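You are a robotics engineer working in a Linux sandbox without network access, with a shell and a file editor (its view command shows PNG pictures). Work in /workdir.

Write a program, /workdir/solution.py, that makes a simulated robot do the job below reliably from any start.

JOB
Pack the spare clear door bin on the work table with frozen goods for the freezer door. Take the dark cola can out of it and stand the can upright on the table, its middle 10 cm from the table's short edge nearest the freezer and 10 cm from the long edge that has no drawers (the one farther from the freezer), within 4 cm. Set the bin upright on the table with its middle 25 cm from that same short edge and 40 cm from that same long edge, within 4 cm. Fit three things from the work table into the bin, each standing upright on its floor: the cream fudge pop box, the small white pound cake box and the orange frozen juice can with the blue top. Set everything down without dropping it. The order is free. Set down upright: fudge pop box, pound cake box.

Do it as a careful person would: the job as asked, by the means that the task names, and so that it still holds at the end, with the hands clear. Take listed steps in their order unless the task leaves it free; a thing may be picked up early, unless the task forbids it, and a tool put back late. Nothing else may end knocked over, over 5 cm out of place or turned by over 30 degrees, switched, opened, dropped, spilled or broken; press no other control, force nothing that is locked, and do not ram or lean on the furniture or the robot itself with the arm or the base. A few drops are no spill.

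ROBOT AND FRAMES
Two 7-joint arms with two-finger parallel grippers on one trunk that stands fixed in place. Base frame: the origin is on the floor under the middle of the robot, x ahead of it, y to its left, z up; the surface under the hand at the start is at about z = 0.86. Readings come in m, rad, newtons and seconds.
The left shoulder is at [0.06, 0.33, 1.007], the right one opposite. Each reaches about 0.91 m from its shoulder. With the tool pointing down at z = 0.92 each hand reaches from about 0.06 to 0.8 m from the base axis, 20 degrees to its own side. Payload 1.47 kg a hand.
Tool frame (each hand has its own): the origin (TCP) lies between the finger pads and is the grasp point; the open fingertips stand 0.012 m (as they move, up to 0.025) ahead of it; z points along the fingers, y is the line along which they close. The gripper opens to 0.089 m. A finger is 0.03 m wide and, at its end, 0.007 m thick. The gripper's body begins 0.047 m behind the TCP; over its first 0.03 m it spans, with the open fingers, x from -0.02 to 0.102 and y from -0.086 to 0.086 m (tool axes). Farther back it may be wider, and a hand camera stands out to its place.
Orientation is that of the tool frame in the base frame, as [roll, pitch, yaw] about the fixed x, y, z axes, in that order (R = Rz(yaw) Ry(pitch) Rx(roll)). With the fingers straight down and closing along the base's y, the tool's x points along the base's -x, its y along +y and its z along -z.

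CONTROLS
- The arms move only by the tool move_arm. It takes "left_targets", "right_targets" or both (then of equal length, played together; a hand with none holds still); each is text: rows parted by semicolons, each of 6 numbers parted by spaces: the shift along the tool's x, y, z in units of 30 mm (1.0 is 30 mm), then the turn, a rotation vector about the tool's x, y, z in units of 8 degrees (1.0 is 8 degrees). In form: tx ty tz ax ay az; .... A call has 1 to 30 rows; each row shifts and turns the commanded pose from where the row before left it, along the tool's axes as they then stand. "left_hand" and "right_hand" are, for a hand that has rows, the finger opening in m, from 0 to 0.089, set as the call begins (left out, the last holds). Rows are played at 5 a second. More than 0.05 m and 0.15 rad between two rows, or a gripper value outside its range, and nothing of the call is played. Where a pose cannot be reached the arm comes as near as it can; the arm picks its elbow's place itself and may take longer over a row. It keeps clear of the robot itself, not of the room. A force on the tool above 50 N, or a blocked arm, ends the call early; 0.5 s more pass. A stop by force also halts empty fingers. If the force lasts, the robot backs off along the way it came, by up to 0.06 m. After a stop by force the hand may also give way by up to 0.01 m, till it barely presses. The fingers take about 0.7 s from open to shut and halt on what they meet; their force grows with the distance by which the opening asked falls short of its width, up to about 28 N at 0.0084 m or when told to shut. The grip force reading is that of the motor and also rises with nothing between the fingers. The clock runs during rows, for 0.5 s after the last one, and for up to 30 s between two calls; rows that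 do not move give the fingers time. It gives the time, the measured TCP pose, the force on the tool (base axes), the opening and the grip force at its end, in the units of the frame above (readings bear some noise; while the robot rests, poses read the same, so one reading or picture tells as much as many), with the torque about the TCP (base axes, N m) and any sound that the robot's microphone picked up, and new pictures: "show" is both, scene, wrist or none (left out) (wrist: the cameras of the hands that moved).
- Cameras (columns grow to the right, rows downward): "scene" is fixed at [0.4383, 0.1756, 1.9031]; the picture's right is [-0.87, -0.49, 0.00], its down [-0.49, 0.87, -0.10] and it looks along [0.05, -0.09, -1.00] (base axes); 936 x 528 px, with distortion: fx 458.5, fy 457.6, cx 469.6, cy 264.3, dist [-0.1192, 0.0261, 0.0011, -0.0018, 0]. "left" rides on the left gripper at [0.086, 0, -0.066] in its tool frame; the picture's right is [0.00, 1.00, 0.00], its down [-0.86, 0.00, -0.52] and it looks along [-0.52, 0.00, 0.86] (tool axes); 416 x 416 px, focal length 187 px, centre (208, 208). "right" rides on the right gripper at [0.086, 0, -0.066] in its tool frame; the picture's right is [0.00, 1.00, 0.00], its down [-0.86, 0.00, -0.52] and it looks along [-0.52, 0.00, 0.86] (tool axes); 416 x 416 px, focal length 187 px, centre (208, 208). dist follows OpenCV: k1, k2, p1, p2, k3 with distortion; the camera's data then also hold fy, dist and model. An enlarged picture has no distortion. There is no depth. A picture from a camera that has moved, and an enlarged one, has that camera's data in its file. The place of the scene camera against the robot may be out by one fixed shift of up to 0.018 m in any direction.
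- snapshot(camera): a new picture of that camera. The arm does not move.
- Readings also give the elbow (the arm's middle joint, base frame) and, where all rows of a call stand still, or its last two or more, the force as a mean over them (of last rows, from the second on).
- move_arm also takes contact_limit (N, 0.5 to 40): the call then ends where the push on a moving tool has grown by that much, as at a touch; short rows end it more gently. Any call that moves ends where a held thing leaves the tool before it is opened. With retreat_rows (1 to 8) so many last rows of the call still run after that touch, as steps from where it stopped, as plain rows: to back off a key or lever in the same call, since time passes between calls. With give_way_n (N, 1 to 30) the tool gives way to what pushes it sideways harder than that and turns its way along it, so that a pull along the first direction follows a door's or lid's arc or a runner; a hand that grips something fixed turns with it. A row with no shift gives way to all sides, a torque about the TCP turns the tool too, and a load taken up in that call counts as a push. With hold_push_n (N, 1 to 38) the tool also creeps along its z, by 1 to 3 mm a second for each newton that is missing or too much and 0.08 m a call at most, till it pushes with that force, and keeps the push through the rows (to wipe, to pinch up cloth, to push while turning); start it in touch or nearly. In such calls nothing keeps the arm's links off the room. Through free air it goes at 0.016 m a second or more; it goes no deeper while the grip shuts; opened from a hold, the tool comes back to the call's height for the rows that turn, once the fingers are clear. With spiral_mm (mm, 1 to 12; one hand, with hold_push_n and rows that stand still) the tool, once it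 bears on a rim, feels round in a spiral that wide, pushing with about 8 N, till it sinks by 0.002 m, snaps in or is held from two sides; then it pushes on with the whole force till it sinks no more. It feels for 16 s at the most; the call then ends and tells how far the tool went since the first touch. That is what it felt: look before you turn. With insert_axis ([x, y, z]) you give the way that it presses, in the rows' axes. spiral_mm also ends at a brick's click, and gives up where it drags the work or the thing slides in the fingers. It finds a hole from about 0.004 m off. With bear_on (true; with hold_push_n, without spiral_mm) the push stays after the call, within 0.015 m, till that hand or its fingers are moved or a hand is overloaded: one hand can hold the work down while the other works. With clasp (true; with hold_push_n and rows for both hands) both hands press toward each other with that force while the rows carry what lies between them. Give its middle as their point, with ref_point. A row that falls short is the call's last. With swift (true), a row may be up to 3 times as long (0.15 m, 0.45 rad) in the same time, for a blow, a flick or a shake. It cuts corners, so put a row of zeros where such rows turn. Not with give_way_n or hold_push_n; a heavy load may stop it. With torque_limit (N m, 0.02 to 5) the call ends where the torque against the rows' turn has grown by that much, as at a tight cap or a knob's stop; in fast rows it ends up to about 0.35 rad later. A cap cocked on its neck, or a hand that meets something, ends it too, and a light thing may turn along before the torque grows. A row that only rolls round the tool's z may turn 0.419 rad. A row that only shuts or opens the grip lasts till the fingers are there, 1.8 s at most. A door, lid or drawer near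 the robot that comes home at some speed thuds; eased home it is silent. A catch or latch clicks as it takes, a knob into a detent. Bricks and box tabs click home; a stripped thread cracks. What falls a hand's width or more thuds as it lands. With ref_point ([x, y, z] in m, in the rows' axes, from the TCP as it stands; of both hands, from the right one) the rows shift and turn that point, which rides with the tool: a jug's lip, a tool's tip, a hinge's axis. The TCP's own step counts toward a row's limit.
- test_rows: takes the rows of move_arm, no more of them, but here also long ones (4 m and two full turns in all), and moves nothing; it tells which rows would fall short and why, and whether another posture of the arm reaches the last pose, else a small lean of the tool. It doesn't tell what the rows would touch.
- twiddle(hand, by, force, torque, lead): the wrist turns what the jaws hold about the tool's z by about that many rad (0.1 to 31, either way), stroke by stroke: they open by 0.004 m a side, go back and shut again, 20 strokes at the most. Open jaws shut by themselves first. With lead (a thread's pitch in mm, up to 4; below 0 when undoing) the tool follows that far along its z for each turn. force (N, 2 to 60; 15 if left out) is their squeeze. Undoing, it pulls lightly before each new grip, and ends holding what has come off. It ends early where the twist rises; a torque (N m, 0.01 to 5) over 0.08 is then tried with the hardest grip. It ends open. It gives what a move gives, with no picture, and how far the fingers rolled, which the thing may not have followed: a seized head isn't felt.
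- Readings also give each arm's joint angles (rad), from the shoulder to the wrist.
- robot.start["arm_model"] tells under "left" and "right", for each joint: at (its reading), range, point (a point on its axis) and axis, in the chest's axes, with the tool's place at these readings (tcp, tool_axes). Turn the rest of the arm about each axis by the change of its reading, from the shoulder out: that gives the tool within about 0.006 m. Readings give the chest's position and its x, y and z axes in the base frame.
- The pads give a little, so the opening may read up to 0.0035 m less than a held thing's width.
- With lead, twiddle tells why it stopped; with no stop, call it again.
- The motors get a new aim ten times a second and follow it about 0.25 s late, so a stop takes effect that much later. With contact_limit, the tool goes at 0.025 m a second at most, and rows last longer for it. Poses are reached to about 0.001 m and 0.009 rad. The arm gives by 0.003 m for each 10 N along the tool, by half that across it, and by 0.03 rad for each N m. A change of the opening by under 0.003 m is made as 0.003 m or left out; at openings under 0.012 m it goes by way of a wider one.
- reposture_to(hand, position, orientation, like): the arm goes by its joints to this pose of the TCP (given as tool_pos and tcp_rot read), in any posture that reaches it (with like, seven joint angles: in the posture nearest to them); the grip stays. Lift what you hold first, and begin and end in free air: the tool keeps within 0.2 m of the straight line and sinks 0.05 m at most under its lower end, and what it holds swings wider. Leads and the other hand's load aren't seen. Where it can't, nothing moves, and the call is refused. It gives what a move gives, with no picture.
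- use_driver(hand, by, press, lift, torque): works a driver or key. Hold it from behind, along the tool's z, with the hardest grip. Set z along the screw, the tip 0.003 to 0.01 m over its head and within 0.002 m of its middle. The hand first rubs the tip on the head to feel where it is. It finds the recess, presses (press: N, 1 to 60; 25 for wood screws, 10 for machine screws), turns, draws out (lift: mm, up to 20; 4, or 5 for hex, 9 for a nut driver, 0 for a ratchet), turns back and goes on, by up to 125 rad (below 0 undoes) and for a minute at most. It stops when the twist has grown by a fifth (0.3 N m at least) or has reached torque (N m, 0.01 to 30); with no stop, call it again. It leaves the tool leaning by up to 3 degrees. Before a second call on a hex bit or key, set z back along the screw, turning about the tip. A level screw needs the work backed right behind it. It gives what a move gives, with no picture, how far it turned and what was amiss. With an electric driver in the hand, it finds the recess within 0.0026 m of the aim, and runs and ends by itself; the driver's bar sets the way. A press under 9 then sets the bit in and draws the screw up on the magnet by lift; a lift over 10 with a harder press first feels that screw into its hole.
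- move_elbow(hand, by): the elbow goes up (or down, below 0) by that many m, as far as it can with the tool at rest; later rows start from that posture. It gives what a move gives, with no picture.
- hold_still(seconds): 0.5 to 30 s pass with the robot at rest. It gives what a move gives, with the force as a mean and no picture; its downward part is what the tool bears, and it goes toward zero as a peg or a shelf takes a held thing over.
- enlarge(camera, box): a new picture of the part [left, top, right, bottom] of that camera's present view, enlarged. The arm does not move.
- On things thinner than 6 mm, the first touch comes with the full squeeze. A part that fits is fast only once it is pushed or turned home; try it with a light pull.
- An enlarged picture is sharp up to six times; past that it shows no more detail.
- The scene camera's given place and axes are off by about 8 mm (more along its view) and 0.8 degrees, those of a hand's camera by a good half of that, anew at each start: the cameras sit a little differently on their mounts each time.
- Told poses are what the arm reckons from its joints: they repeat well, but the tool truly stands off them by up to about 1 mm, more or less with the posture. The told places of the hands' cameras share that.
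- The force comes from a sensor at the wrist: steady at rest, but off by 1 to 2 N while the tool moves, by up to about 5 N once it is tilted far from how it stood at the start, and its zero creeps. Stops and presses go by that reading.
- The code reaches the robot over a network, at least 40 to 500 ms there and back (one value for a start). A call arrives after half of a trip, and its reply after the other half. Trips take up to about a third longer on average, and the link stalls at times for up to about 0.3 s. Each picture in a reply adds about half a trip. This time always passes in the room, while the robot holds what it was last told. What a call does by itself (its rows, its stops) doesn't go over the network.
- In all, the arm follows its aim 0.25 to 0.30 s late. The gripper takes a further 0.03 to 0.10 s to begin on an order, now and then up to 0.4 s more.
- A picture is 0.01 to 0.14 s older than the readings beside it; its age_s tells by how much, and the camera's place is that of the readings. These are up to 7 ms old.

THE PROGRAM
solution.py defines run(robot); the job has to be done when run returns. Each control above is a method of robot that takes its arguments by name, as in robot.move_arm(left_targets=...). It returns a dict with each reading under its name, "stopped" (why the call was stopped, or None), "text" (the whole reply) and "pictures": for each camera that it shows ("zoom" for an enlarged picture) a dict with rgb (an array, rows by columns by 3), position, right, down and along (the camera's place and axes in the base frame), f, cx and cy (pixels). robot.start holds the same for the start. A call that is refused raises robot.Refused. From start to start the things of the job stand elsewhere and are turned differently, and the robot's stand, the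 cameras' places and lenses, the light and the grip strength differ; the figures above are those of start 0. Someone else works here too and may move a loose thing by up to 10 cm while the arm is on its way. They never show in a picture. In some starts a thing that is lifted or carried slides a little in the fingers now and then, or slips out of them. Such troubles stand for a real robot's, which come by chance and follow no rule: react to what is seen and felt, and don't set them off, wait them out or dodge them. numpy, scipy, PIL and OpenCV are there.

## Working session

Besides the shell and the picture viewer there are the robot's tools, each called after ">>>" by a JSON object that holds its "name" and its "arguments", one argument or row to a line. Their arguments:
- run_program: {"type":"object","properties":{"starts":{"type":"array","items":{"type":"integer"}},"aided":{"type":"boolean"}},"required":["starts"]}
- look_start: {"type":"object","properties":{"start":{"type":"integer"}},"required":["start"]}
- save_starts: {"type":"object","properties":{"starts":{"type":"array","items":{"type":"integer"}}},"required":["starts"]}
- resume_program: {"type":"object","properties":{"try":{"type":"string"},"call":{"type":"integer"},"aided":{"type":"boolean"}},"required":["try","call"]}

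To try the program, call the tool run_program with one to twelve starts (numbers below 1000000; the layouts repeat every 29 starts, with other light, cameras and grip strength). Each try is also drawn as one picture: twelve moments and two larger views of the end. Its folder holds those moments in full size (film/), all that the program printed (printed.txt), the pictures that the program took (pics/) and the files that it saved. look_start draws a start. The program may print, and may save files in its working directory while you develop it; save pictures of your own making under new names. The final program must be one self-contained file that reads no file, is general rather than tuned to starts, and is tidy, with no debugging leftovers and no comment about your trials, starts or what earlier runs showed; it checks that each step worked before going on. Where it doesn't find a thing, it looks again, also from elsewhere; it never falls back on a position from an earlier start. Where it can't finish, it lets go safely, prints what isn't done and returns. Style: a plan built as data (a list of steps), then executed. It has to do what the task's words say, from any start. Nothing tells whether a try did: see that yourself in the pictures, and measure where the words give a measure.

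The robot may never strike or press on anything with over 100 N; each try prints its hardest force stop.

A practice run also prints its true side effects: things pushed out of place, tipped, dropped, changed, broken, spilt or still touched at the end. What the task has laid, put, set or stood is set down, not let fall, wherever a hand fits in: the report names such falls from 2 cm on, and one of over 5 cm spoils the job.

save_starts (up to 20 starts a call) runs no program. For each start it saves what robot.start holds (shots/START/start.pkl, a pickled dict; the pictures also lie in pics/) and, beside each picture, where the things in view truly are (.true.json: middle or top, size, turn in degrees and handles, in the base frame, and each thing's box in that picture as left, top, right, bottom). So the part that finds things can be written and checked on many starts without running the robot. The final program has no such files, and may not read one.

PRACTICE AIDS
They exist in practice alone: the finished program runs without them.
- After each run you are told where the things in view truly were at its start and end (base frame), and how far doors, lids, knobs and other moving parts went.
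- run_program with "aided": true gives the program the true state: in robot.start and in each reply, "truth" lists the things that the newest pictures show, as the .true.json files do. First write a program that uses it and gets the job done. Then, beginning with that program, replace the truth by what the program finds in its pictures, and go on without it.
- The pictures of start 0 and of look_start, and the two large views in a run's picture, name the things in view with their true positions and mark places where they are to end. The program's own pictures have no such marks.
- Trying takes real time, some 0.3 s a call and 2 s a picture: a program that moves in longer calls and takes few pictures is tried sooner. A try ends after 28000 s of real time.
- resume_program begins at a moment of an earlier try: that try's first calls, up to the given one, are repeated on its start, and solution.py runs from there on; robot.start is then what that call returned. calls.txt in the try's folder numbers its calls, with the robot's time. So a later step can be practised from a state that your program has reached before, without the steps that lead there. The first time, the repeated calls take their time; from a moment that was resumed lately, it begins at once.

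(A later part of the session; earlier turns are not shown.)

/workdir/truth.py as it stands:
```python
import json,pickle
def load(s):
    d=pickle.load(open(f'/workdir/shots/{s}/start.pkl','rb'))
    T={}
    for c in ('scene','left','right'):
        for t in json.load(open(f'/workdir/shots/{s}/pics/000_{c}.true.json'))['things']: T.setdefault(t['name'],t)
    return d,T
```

```bash
cd /workdir; python3 -c "
import cv2,numpy as np
for k in range(5):
    ims=[cv2.resize(cv2.imread(f'/workdir/shots/{s}/pics/000_scene.png'),None,fx=2/3,fy=2/3,interpolation=cv2.INTER_AREA) for s in range(6+k*12,min(40,6+k*12+12))]
    if len(ims)<12: break
    cv2.imwrite(f'/tmp/m{k}.png',np.vstack([np.hstack(ims[i:i+3]) for i in (0,3,6,9)]))
"
python3 -c "
from truth import *
for s in range(40):
    d,T=load(s)
    for n in ('sorbet tub','sorbet lid','chicken bite box'):
        if n in T: print(s,T[n])
" | head -20
```

```text
7 {'name': 'chicken bite box', 'centre': [0.84, -0.16, 0.995], 'size': [0.15, 0.06, 0.27], 'yaw': 176.0, 'tilt': 0, 'foot_top_z': [0.86, 1.13], 'box': [291, 111, 396, 273]}
19 {'name': 'chicken bite box', 'centre': [0.84, -0.142, 0.995], 'size': [0.15, 0.06, 0.27], 'yaw': 176.0, 'tilt': 0, 'foot_top_z': [0.86, 1.13], 'box': [694, 287, 940, 502]}
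20 {'name': 'sorbet tub', 'centre': [-0.13, 0.81, 1.146], 'size': [0.092, 0.09, 0.092], 'yaw': 100.0, 'tilt': 0, 'foot_top_z': [1.1, 1.192], 'box': [888, 223, 951, 264]}
20 {'name': 'sorbet lid', 'centre': [-0.13, 0.81, 1.189], 'size': [0.099, 0.098, 0.018], 'yaw': 100.0, 'tilt': 0, 'foot_top_z': [1.18, 1.198], 'box': [916, 198, 953, 249]}
20 {'name': 'chicken bite box', 'centre': [0.84, -0.086, 0.995], 'size': [0.15, 0.06, 0.27], 'yaw': 176.0, 'tilt': 0, 'foot_top_z': [0.86, 1.13], 'box': [9, 308, 195, 437]}
22 {'name': 'chicken bite box', 'centre': [0.84, -0.146, 0.995], 'size': [0.15, 0.06, 0.27], 'yaw': 176.0, 'tilt': 0, 'foot_top_z': [0.86, 1.13], 'box': [684, 291, 812, 404]}
39 {'name': 'chicken bite box', 'centre': [0.84, -0.155, 0.995], 'size': [0.15, 0.06, 0.27], 'yaw': 176.0, 'tilt': 0, 'foot_top_z': [0.86, 1.13], 'box': [567, -25, 637, 127]}
```

View /tmp/m0.png

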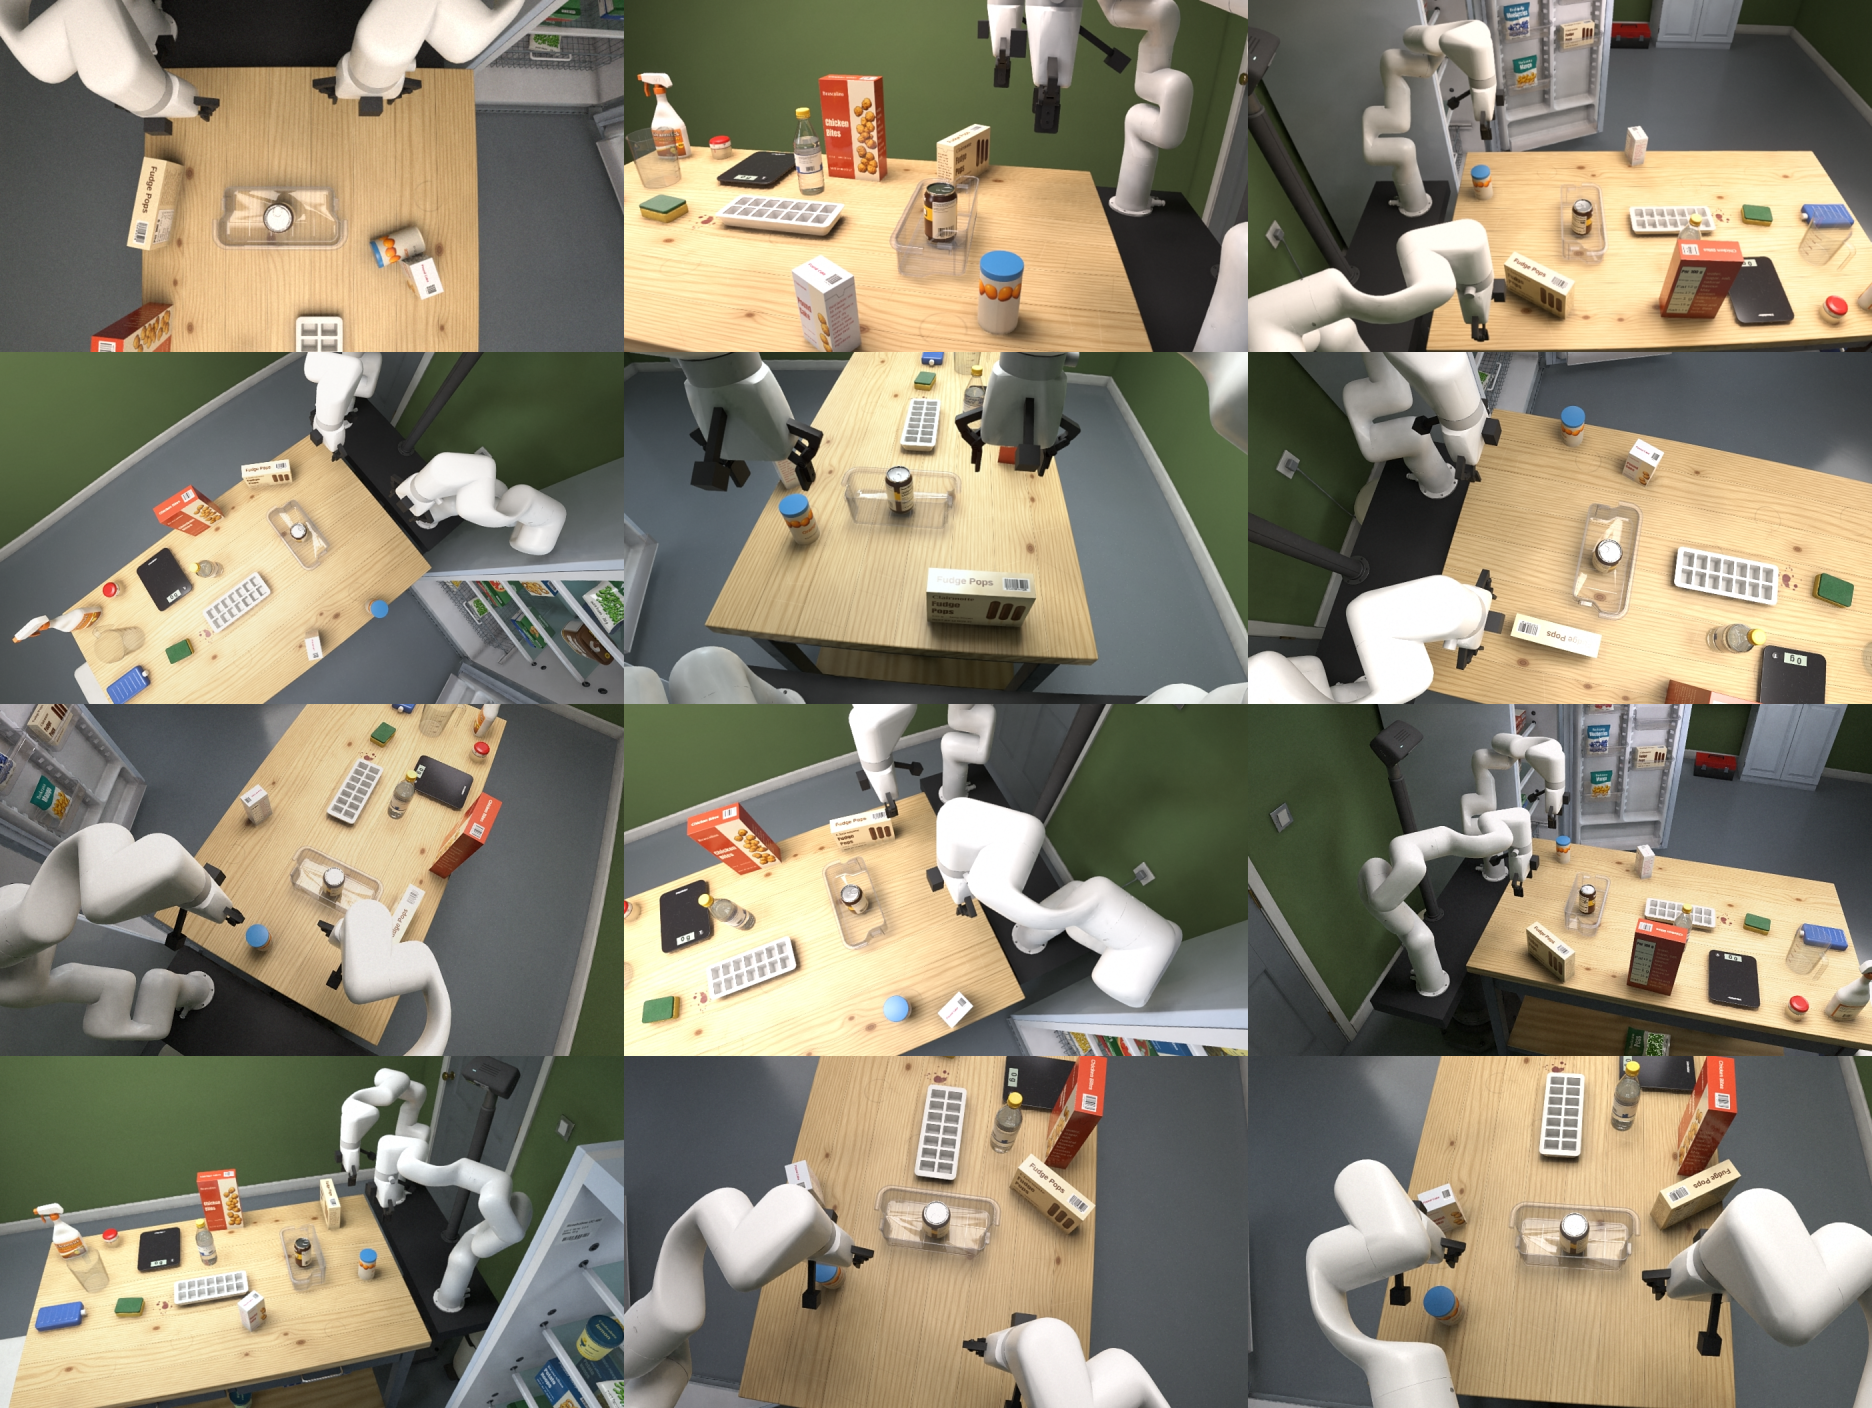

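```bash
cd /workdir; mkdir -p dev; cat > dev/base.py <<'E'
import numpy as np, cv2, pickle
from scipy.spatial.transform import Rotation as Rot

def down(yaw, tilt=0.0):
    """fingers down; yaw 0: closing along y, camera on the robot's side."""
    return Rot.from_euler('z',yaw).as_matrix() @ Rot.from_euler('y',-tilt).as_matrix() @ np.diag([-1.,1,-1])
class Bot:
    def __init__(s,robot):
        s.r=robot; s.last=robot.start; s.n=0
    def pose(s,h):
        return np.array(s.last[h+'_tool_pos']),Rot.from_euler('xyz',s.last[h+'_tcp_rot']).as_matrix()
    def rows(s,p0,R0,p1,R1,step=0.04,turn=0.13):
        rv=Rot.from_matrix(R0.T@R1).as_rotvec()
        n=max(1,int(np.ceil(max(np.linalg.norm(p1-p0)/step,np.linalg.norm(rv)/turn))))
        out=[];R=R0
        for i in range(n):
            out.append(np.r_[R.T@(p1-p0)/n/0.03,np.degrees(rv)/n/8]);R=R@Rot.from_rotvec(rv/n).as_matrix()
        return out
    def go(s,h,p,R=None,hand=None,step=0.04,**k):
        p0,R0=s.pose(h); R=R0 if R is None else R
        rows=s.rows(p0,R0,np.array(p,float),R,step)
        for i in range(0,len(rows),30):
            a={h+'_targets':';'.join(' '.join('%.5f'%v for v in r) for r in rows[i:i+30])}
            if hand is not None:a[h+'_hand']=hand
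            s.last=s.r.move_arm(**a,**k)
            if s.last['stopped']: print('STOP',s.last['stopped']);break
        return s.last
    def grip(s,h,w):
        s.last=s.r.move_arm(**{h+'_targets':'0 0 0 0 0 0',h+'_hand':w}); return s.last
    def save(s,name,pic):
        pickle.dump(pic,open(name+'.pkl','wb'))
E
cat > dev/e1.py <<'E'
def run(robot):
    b=Bot(robot)
    print(robot.start['truth'])
    r=b.go('right',[0.36,-0.3,1.15],down(0))
    print(r['text']); print([k for k in r])
    r=b.go('left',[0.45,0.03,1.10],down(0),show='wrist')
    print(r['text'])
    z=robot.enlarge(camera='left',box=[60,60,356,356]); print(z['text'],{k:(v if k!='rgb' else v.shape) for k,v in z['pictures']['zoom'].items()})
    b.save('a',z['pictures']['zoom'])
    r=b.go('left',[0.60,0.03,1.10],down(0))
    z=robot.enlarge(camera='left',box=[58,0,358,300]); b.save('b',z['pictures']['zoom'])
    r=b.go('left',[0.56,0.22,1.08],down(-np.pi/2))
    print(r['text'])
    z=robot.enlarge(camera='left',box=[108,60,308,260]); b.save('c',z['pictures']['zoom'])
    r=b.go('left',[0.36,0.03,1.1],down(0))
    r=b.go('left',[0.36,0.03,0.96],down(0,0.6))
    print(r['text'])
    z=robot.enlarge(camera='left',box=[58,58,358,358]); b.save('d',z['pictures']['zoom'])
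    r=b.go('left',[0.36,0.3,1.15],down(0))
    z=robot.enlarge(camera='scene',box=[380,160,520,310]); b.save('e',z['pictures']['zoom'])
    print(z['text'],{k:(v if k!='rgb' else v.shape) for k,v in z['pictures']['zoom'].items()})
    print(robot.test_rows(left_targets='-30 0 0 0 0 0'))
E
cat dev/base.py dev/e1.py > solution.py
```

```text
(no output)
```

>>> {"name": "run_program", "arguments": {
  "starts": [0],
  "aided": true
}}

```text
start 0: the program ran to its end; ended at 18 s after 13 calls; force stops 0; side effects: none; picture: runs/004_start0/film.png
truly, at the start (base frame, m): drink can middle [0.56, 0.031, 0.921], turned 90.0 degrees; work table top [0.9, 0.1, 0.86], turned 90.0 degrees; door bin middle [0.562, 0.031, 0.908], turned 90.0 degrees; fudge pop box middle [0.531, -0.24, 0.922], turned -170.0 degrees; spare door bin top [0.56, 0.031, 0.863], turned 90.0 degrees; pound cake box middle [0.614, 0.316, 0.922], turned 134.0 degrees; frozen juice can middle [0.42, 0.473, 0.915], turned -178.0 degrees
truly, at the end (base frame, m): drink can middle [0.56, 0.031, 0.921], turned 90.0 degrees; work table top [0.9, 0.1, 0.86], turned 90.0 degrees; door bin middle [0.562, 0.031, 0.908], turned 90.0 degrees; fudge pop box middle [0.531, -0.24, 0.922], turned -170.0 degrees; spare door bin top [0.56, 0.031, 0.863], turned 90.0 degrees; pound cake box middle [0.614, 0.316, 0.922], turned 134.0 degrees; frozen juice can middle [0.42, 0.473, 0.915], turned -178.0 degrees

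left joints allow a turn about the tool's z of: [0.0, -6.109]
chest position: [-0.0001, 0.0002, 1.007]
chest axes: [[1.0, 0.0004, 0.0], [-0.0004, 1.0, 0.0001], [0.0, -0.0001, 1.0]]
t: 15.3
left_tool_pos: [0.3615, 0.0301, 0.9594]
left_tcp_rot: [3.14, 0.597, 3.14]
left_ft_force: [0.3, -0.3, 0.0]
left_torque: [0.06, 0.03, 0.03]
left_gripper_width: 0.0887
left_grip_force: 0.0
left_joint angles: [-0.492, 1.431, 2.082, 2.463, -1.656, 2.004, -1.272]
left_elbow: [0.334, 0.425, 1.0728]
right_tool_pos: [0.3602, -0.2988, 1.1498]
right_tcp_rot: [3.142, 0.0, -3.14]
right_ft_force: [0.4, -0.3, -0.2]
right_torque: [0.05, 0.07, 0.0]
right_gripper_width: 0.0887
right_grip_force: 0.1
right_joint angles: [0.904, -0.66, -0.483, 2.0, -0.293, 1.737, -2.681]
right_elbow: [-0.009, -0.4569, 1.2672]
left joints allow a turn about the tool's z of: [1.745, -4.363]
chest position: [-0.0001, 0.0001, 1.007]
chest axes: [[1.0, 0.0, 0.0], [0.0, 1.0, 0.0], [0.0, 0.0, 1.0]]
3.47 times; it has an f, cx and cy of its own {'position': array([0.4383, 0.1756, 1.9031]), 'right': array([-0.8721, -0.4894,  0.    ]), 'down': array([-0.487 ,  0.8678, -0.0993]), 'along': array([ 0.0486, -0.0866, -0.9951]), 'f': 1589.0, 'cx': 536.4, 'cy': 366.1, 'age_s': 0.13, 'rgb': (526, 936, 3)}
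{'stopped': None, 'text': 'left hand would fall short: row 1 (row 1: the arm is stretched; short by 0.607 m and 0.0 rad; no clear posture reaches the last pose from here)', 'left hand would fall short': 'row 1 (row 1: the arm is stretched; short by 0.607 m and 0.0 rad; no clear posture reaches the last pose from here)', 'truth': [{'name': 'drink can', 'centre': [0.56, 0.031, 0.921], 'size': [0.066, 0.066, 0.115], 'yaw': 90.0, 'tilt': 0, 'foot_top_z': [0.863, 0.978]}, {'name': 'work table', 'top': [0.9, 0.1, 0.86], 'size': [0.76, 1.36], 'yaw': 90.0}, {'name': 'door bin', 'centre': [0.562, 0.031, 0.908], 'size': [0.296, 0.138, 0.096], 'yaw': 90.0, 'tilt': 0, 'foot_top_z': [0.86, 0.956]}, {'name': 'fudge pop box', 'centre': [0.531, -0.24, 0.922], 'size': [0.19, 0.05, 0.125], 'yaw': -170.0, 'tilt': 0, 'foot_top_z': [0.86, 0.985]}, {'name': 'spare door bin', 'top': [0.56, 0.031, 0.863], 'size': [0.224, 0.116], 'yaw': 90.0}, {'name': 'pound cake box', 'centre': [0.614, 0.316, 0.922], 'size': [0.075, 0.05, 0.125], 'yaw': 134.0, 'tilt': 0, 'foot_top_z': [0.86, 0.985]}, {'name': 'frozen juice can', 'centre': [0.42, 0.473, 0.915], 'size': [0.064, 0.064, 0.111], 'yaw': -178.0, 'tilt': 0, 'foot_top_z': [0.86, 0.971]}], 'pictures': {}}
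```

```bash
cd /workdir; ls -R runs/004_start0; cat runs/004_start0/calls.txt | cut -c1-200; sed -n 2,45p runs/004_start0/printed.txt | cut -c1-600; python3 -c "
import pickle,cv2,numpy as np,glob
for n in 'abcde':
    f=glob.glob(f'runs/004_start0/**/{n}.pkl',recursive=True)[0]
    p=pickle.load(open(f,'rb')); print(p['rgb'].shape,p['f'],p['cx'],p['cy'])
ims=[pickle.load(open(glob.glob(f'runs/004_start0/**/{n}.pkl',recursive=True)[0],'rb'))['rgb'][...,::-1] for n in 'abcd']
ims=[cv2.resize(i,(832,832)) for i in ims]
cv2.imwrite('/tmp/a.png',np.vstack([np.hstack(ims[:2]),np.hstack(ims[2:])]))
"
```

```text
runs/004_start0:
a.pkl
b.pkl
c.pkl
calls.txt
d.pkl
e.pkl
film
film.png
pics
printed.txt
solution.py

runs/004_start0/film:
00_0s.png
01_0s.png
02_5s.png
03_5s.png
04_5s.png
05_10s.png
06_10s.png
07_15s.png
08_15s.png
09_15s.png
10_18s.png
11_18s.png

runs/004_start0/pics:
000_left.json
000_left.png
000_right.json
000_right.png
000_scene.json
000_scene.png
002_left.json
002_left.png
004_zoom.json
004_zoom.png
006_zoom.json
006_zoom.png
009_zoom.json
009_zoom.png
013_zoom.json
013_zoom.png
015_zoom.json
015_zoom.png
1 2.4 s move_arm
2 5.1 s move_arm
3 5.3 s enlarge
4 7.6 s move_arm
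5 7.7 s enlarge
6 10.2 s move_arm
7 10.3 s enlarge
8 12.8 s move_arm
9 15.3 s move_arm
10 15.4 s enlarge
11 17.9 s move_arm
12 18.1 s enlarge
13 18.3 s test_rows
t: 2.4
left_tool_pos: [0.4068, 0.2202, 1.1535]
left_tcp_rot: [-3.14, 0.0, 3.138]
left_ft_force: [0.0, 0.0, 0.0]
left_torque: [0.01, 0.0, 0.0]
left_gripper_width: 0.0887
left_grip_force: 0.1
left_joint angles: [1.487, -0.586, -0.78, 1.826, -0.405, 1.74, -2.421]
left_elbow: [0.086, 0.4641, 1.2721]
right_tool_pos: [0.3602, -0.2997, 1.1496]
right_tcp_rot: [3.142, 0.0, -3.14]
right_ft_force: [0.4, -0.3, 0.2]
right_torque: [0.04, 0.06, -0.01]
right_gripper_width: 0.0887
right_grip_force: 0.1
right_joint angles: [0.902, -0.661, -0.483, 2.0, -0.295, 1.737, -2.683]
right_elbow: [-0.01, -0.4578, 1.2668]
right joints allow a turn about the tool's z of: [6.283, -1.571]
chest position: [-0.0001, 0.0001, 1.007]
chest axes: [[1.0, 0.0, 0.0], [0.0, 1.0, 0.0], [0.0, 0.0, 1.0]]
['stopped', 'text', 't', 'left_tool_pos', 'left_tcp_rot', 'left_ft_force', 'left_torque', 'left_gripper_width', 'left_grip_force', 'left_joint angles', 'left_elbow', 'right_tool_pos', 'right_tcp_rot', 'right_ft_force', 'right_torque', 'right_gripper_width', 'right_grip_force', 'right_joint angles', 'right_elbow', "right joints allow a turn about the tool's z of", 'chest position', 'chest axes', 'truth', 'pictures']
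t: 5.1
left_tool_pos: [0.4504, 0.0308, 1.0997]
left_tcp_rot: [-3.14, 0.0, 3.14]
left_ft_force: [0.0, -0.1, 0.0]
left_torque: [0.02, 0.0, 0.0]
left_gripper_width: 0.0887
left_grip_force: 0.0
left_joint angles: [1.63, 0.099, -1.037, 1.597, 0.089, 1.492, -2.557]
left_elbow: [0.1019, 0.2721, 1.296]
right_tool_pos: [0.3599, -0.2992, 1.1499]
right_tcp_rot: [3.142, 0.0, -3.14]
right_ft_force: [0.1, 0.1, 0.2]
right_torque: [-0.01, 0.02, 0.0]
right_gripper_width: 0.0887
right_grip_force: 0.1
right_joint angles: [0.902, -0.661, -0.483, 2.0, -0.293, 1.737, -2.683]
right_elbow: [-0.01, -0.4578, 1.2668]
left joints allow a turn about the tool's z of: [0.524, -6.283]
chest position: [-0.0001, 0.0001, 1.007]
chest axes: [[1.0, 0.0, 0.0], [0.0, 1.0, 0.0], [0.0, 0.0, 1.0]]
1.41 times; it has an f, cx and cy of its own {'position': array([0.3639, 0.0314, 1.1653]), 'right': array([ 0.003,  1.   , -0.003]), 'down': array([ 0.8559, -0.0011,  0.517 ]), 'along': array([ 0.517 , -0.0041, -0.8559]), 'f': 263.2, 'cx': 208.0, 'cy': 208.0, 'age_s': 0.031, 'rgb': (416, 416, 3)}
t: 10.2
left_tool_pos: [0.577, 0.1434, 1.0916]
(416, 416, 3) 263.2 208.0 208.0
(416, 416, 3) 259.7 208.0 288.4
(416, 416, 3) 389.5 208.0 307.8
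(416, 416, 3) 259.7 208.0 208.0
(526, 936, 3) 1589.0 536.4 366.1
```

View /tmp/a.png

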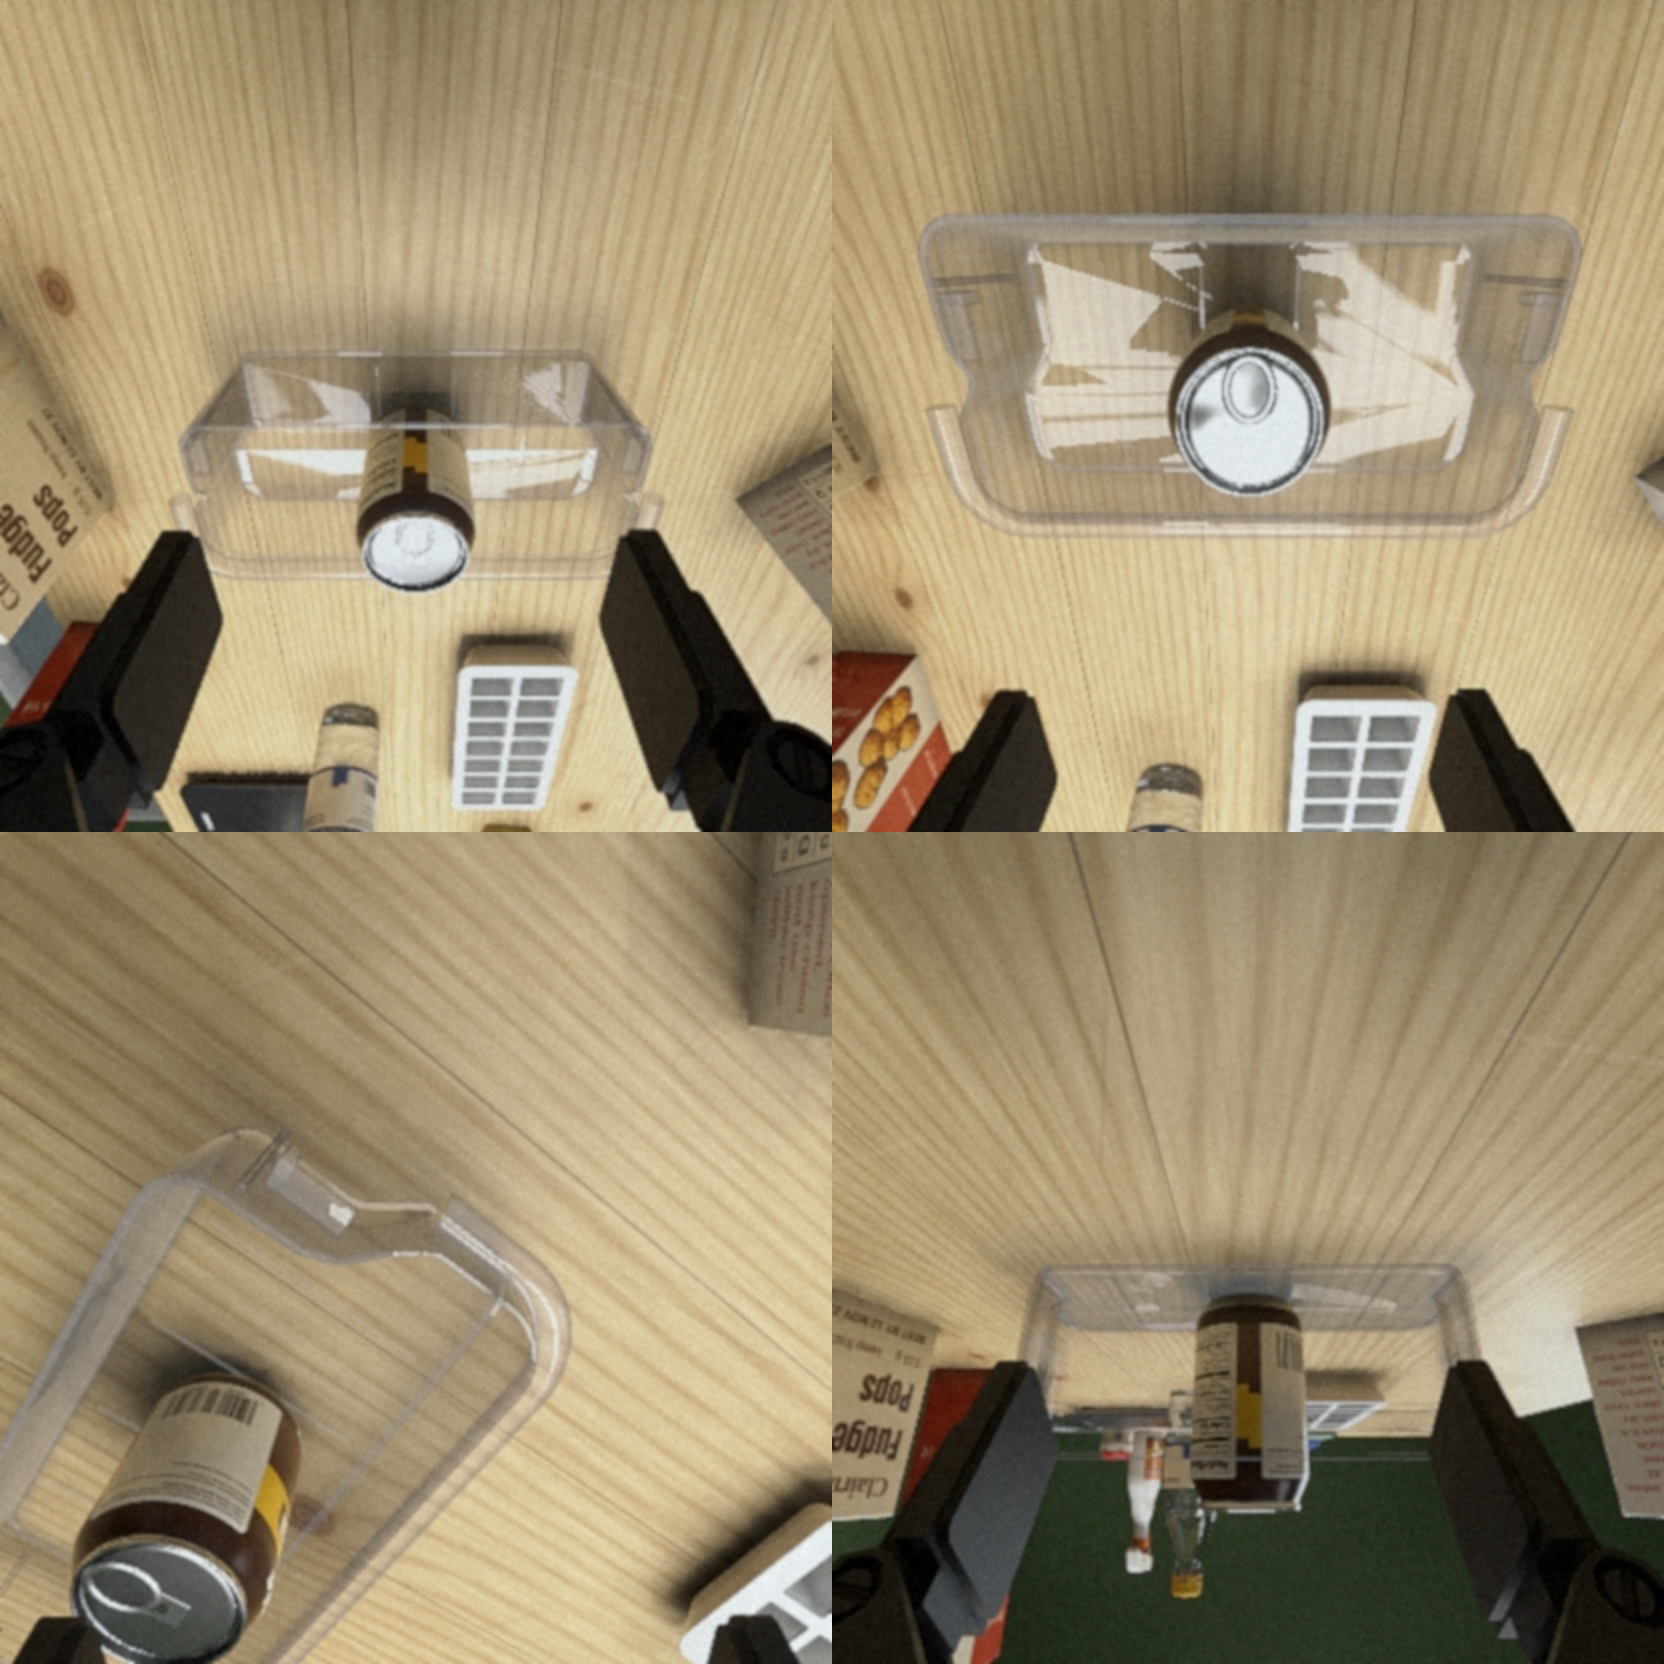

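```bash
cd /workdir; sed -n 44,66p runs/004_start0/printed.txt | cut -c1-600; python3 -c "
import pickle,cv2
p=pickle.load(open('runs/004_start0/e.pkl','rb'));cv2.imwrite('/tmp/a.png',p['rgb'][...,::-1])"
```

```text
t: 10.2
left_tool_pos: [0.577, 0.1434, 1.0916]
left_tcp_rot: [3.14, 0.011, 2.215]
left_ft_force: [0.2, 0.4, -0.6]
left_torque: [-0.06, 0.03, 0.01]
left_gripper_width: 0.0887
left_grip_force: 0.1
left_joint angles: [-0.349, 1.323, 2.246, 1.251, -1.517, 2.272, -3.06]
left_elbow: [0.3328, 0.3859, 1.1109]
left hand out of reach, approached as far as the arm can: row 8 (row 8: joint 7 at its end (1 is at the shoulder); short by 0.005 m and 0.035 rad)
right_tool_pos: [0.3601, -0.2987, 1.1499]
right_tcp_rot: [3.142, 0.0, -3.14]
right_ft_force: [-0.1, 0.2, -0.1]
right_torque: [-0.03, -0.01, 0.0]
right_gripper_width: 0.0887
right_grip_force: 0.0
right_joint angles: [0.904, -0.661, -0.482, 2.0, -0.293, 1.737, -2.683]
right_elbow: [-0.009, -0.4569, 1.2672]
left joints allow a turn about the tool's z of: [0.0, -6.109]
chest position: [-0.0001, 0.0002, 1.007]
chest axes: [[1.0, 0.0004, 0.0], [-0.0004, 1.0, 0.0001], [0.0, -0.0001, 1.0]]
t: 15.3
left_tool_pos: [0.3615, 0.0301, 0.9594]
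```

View /tmp/a.png

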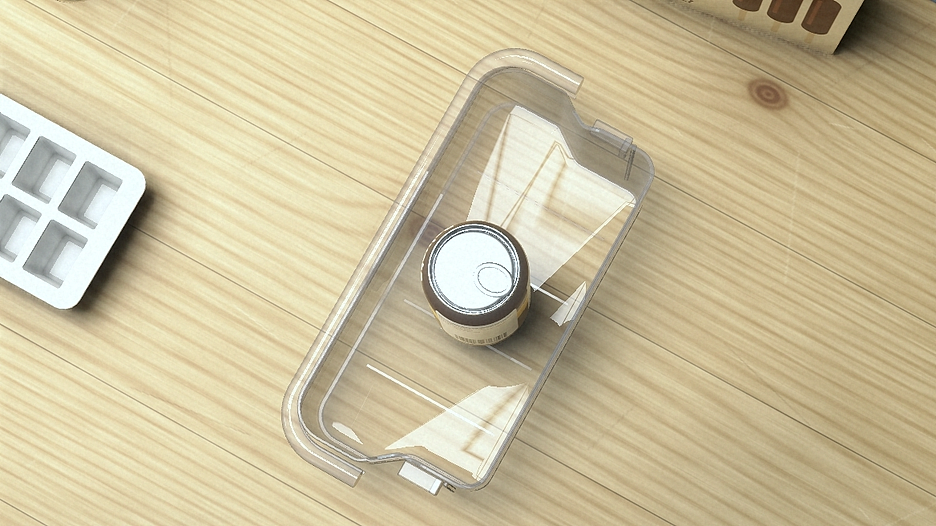

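```bash
cd /workdir; cat > dev/geo.py <<'E'
import numpy as np,cv2
def proj(p,X):
    X=np.asarray(X,float); d=X-p['position']
    z=d@p['along']; x=d@p['right']/z; y=d@p['down']/z
    if 'dist' in p:
        k1,k2,p1,p2,k3=p['dist']; r=x*x+y*y; g=1+k1*r+k2*r*r+k3*r**3
        x,y=x*g+2*p1*x*y+p2*(r+2*x*x), y*g+p1*(r+2*y*y)+2*p2*x*y
    return np.stack([p['f']*x+p['cx'],p.get('fy',p['f'])*y+p['cy']],-1)
def ray(p,uv):
    uv=np.asarray(uv,float).reshape(-1,2)
    K=np.array([[p['f'],0,p['cx']],[0,p.get('fy',p['f']),p['cy']],[0,0,1]])
    n=cv2.undistortPoints(uv[:,None],K,np.asarray(p.get('dist',np.zeros(5)),float))[:,0]
    return n[:,:1]*p['right']+n[:,1:]*p['down']+p['along']
def onz(p,uv,z):
    r=ray(p,uv); return p['position']+r*((z-p['position'][2])/r[:,2:3])
def warp(p,z,x0,x1,y0,y1,res):
    xs=np.arange(x1,x0,-res); ys=np.arange(y1,y0,-res)
    X=np.stack([*np.meshgrid(xs,ys,indexing='ij'),np.full((len(xs),len(ys)),z)],-1)
    uv=proj(p,X).astype(np.float32)-0.5
    return cv2.remap(p['rgb'],uv[...,0],uv[...,1],cv2.INTER_LINEAR)
E
cat > /tmp/t.py <<'E'
import sys; sys.path[:0]=['/workdir','/workdir/dev']
from truth import *; from geo import *
ims=[]
for s in (4,9,14,13):
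    d,T=load(s); p=d['pictures']['scene']; im=p['rgb'][...,::-1].copy()
    tx,ty,_=T['work table']['top']; x0=tx-0.7;y1=ty+0.4
    def line(a,b,c):
        P=proj(p,np.linspace(a,b,30)); cv2.polylines(im,[P.astype(np.int32)],False,c,1)
    line([x0,y1,.86],[x0+1.4,y1,.86],(0,0,255));line([x0,y1,.86],[x0,y1-.8,.86],(0,0,255));line([x0,y1-.8,.86],[x0+1.4,y1-.8,.86],(0,0,255))
    fx,fy=x0-0.05,y1+0.05
    line([fx,fy,0],[fx,fy,1.7],(0,255,0));line([fx,fy,1.3],[fx-.5,fy,1.3],(0,255,0));line([fx,fy,1.3],[fx,fy+.7,1.3],(0,255,0))
    ims.append(im)
cv2.imwrite('/tmp/a.png',np.vstack([np.hstack(ims[:2]),np.hstack(ims[2:])]))
E
python3 /tmp/t.py
```

```text
(no output)
```

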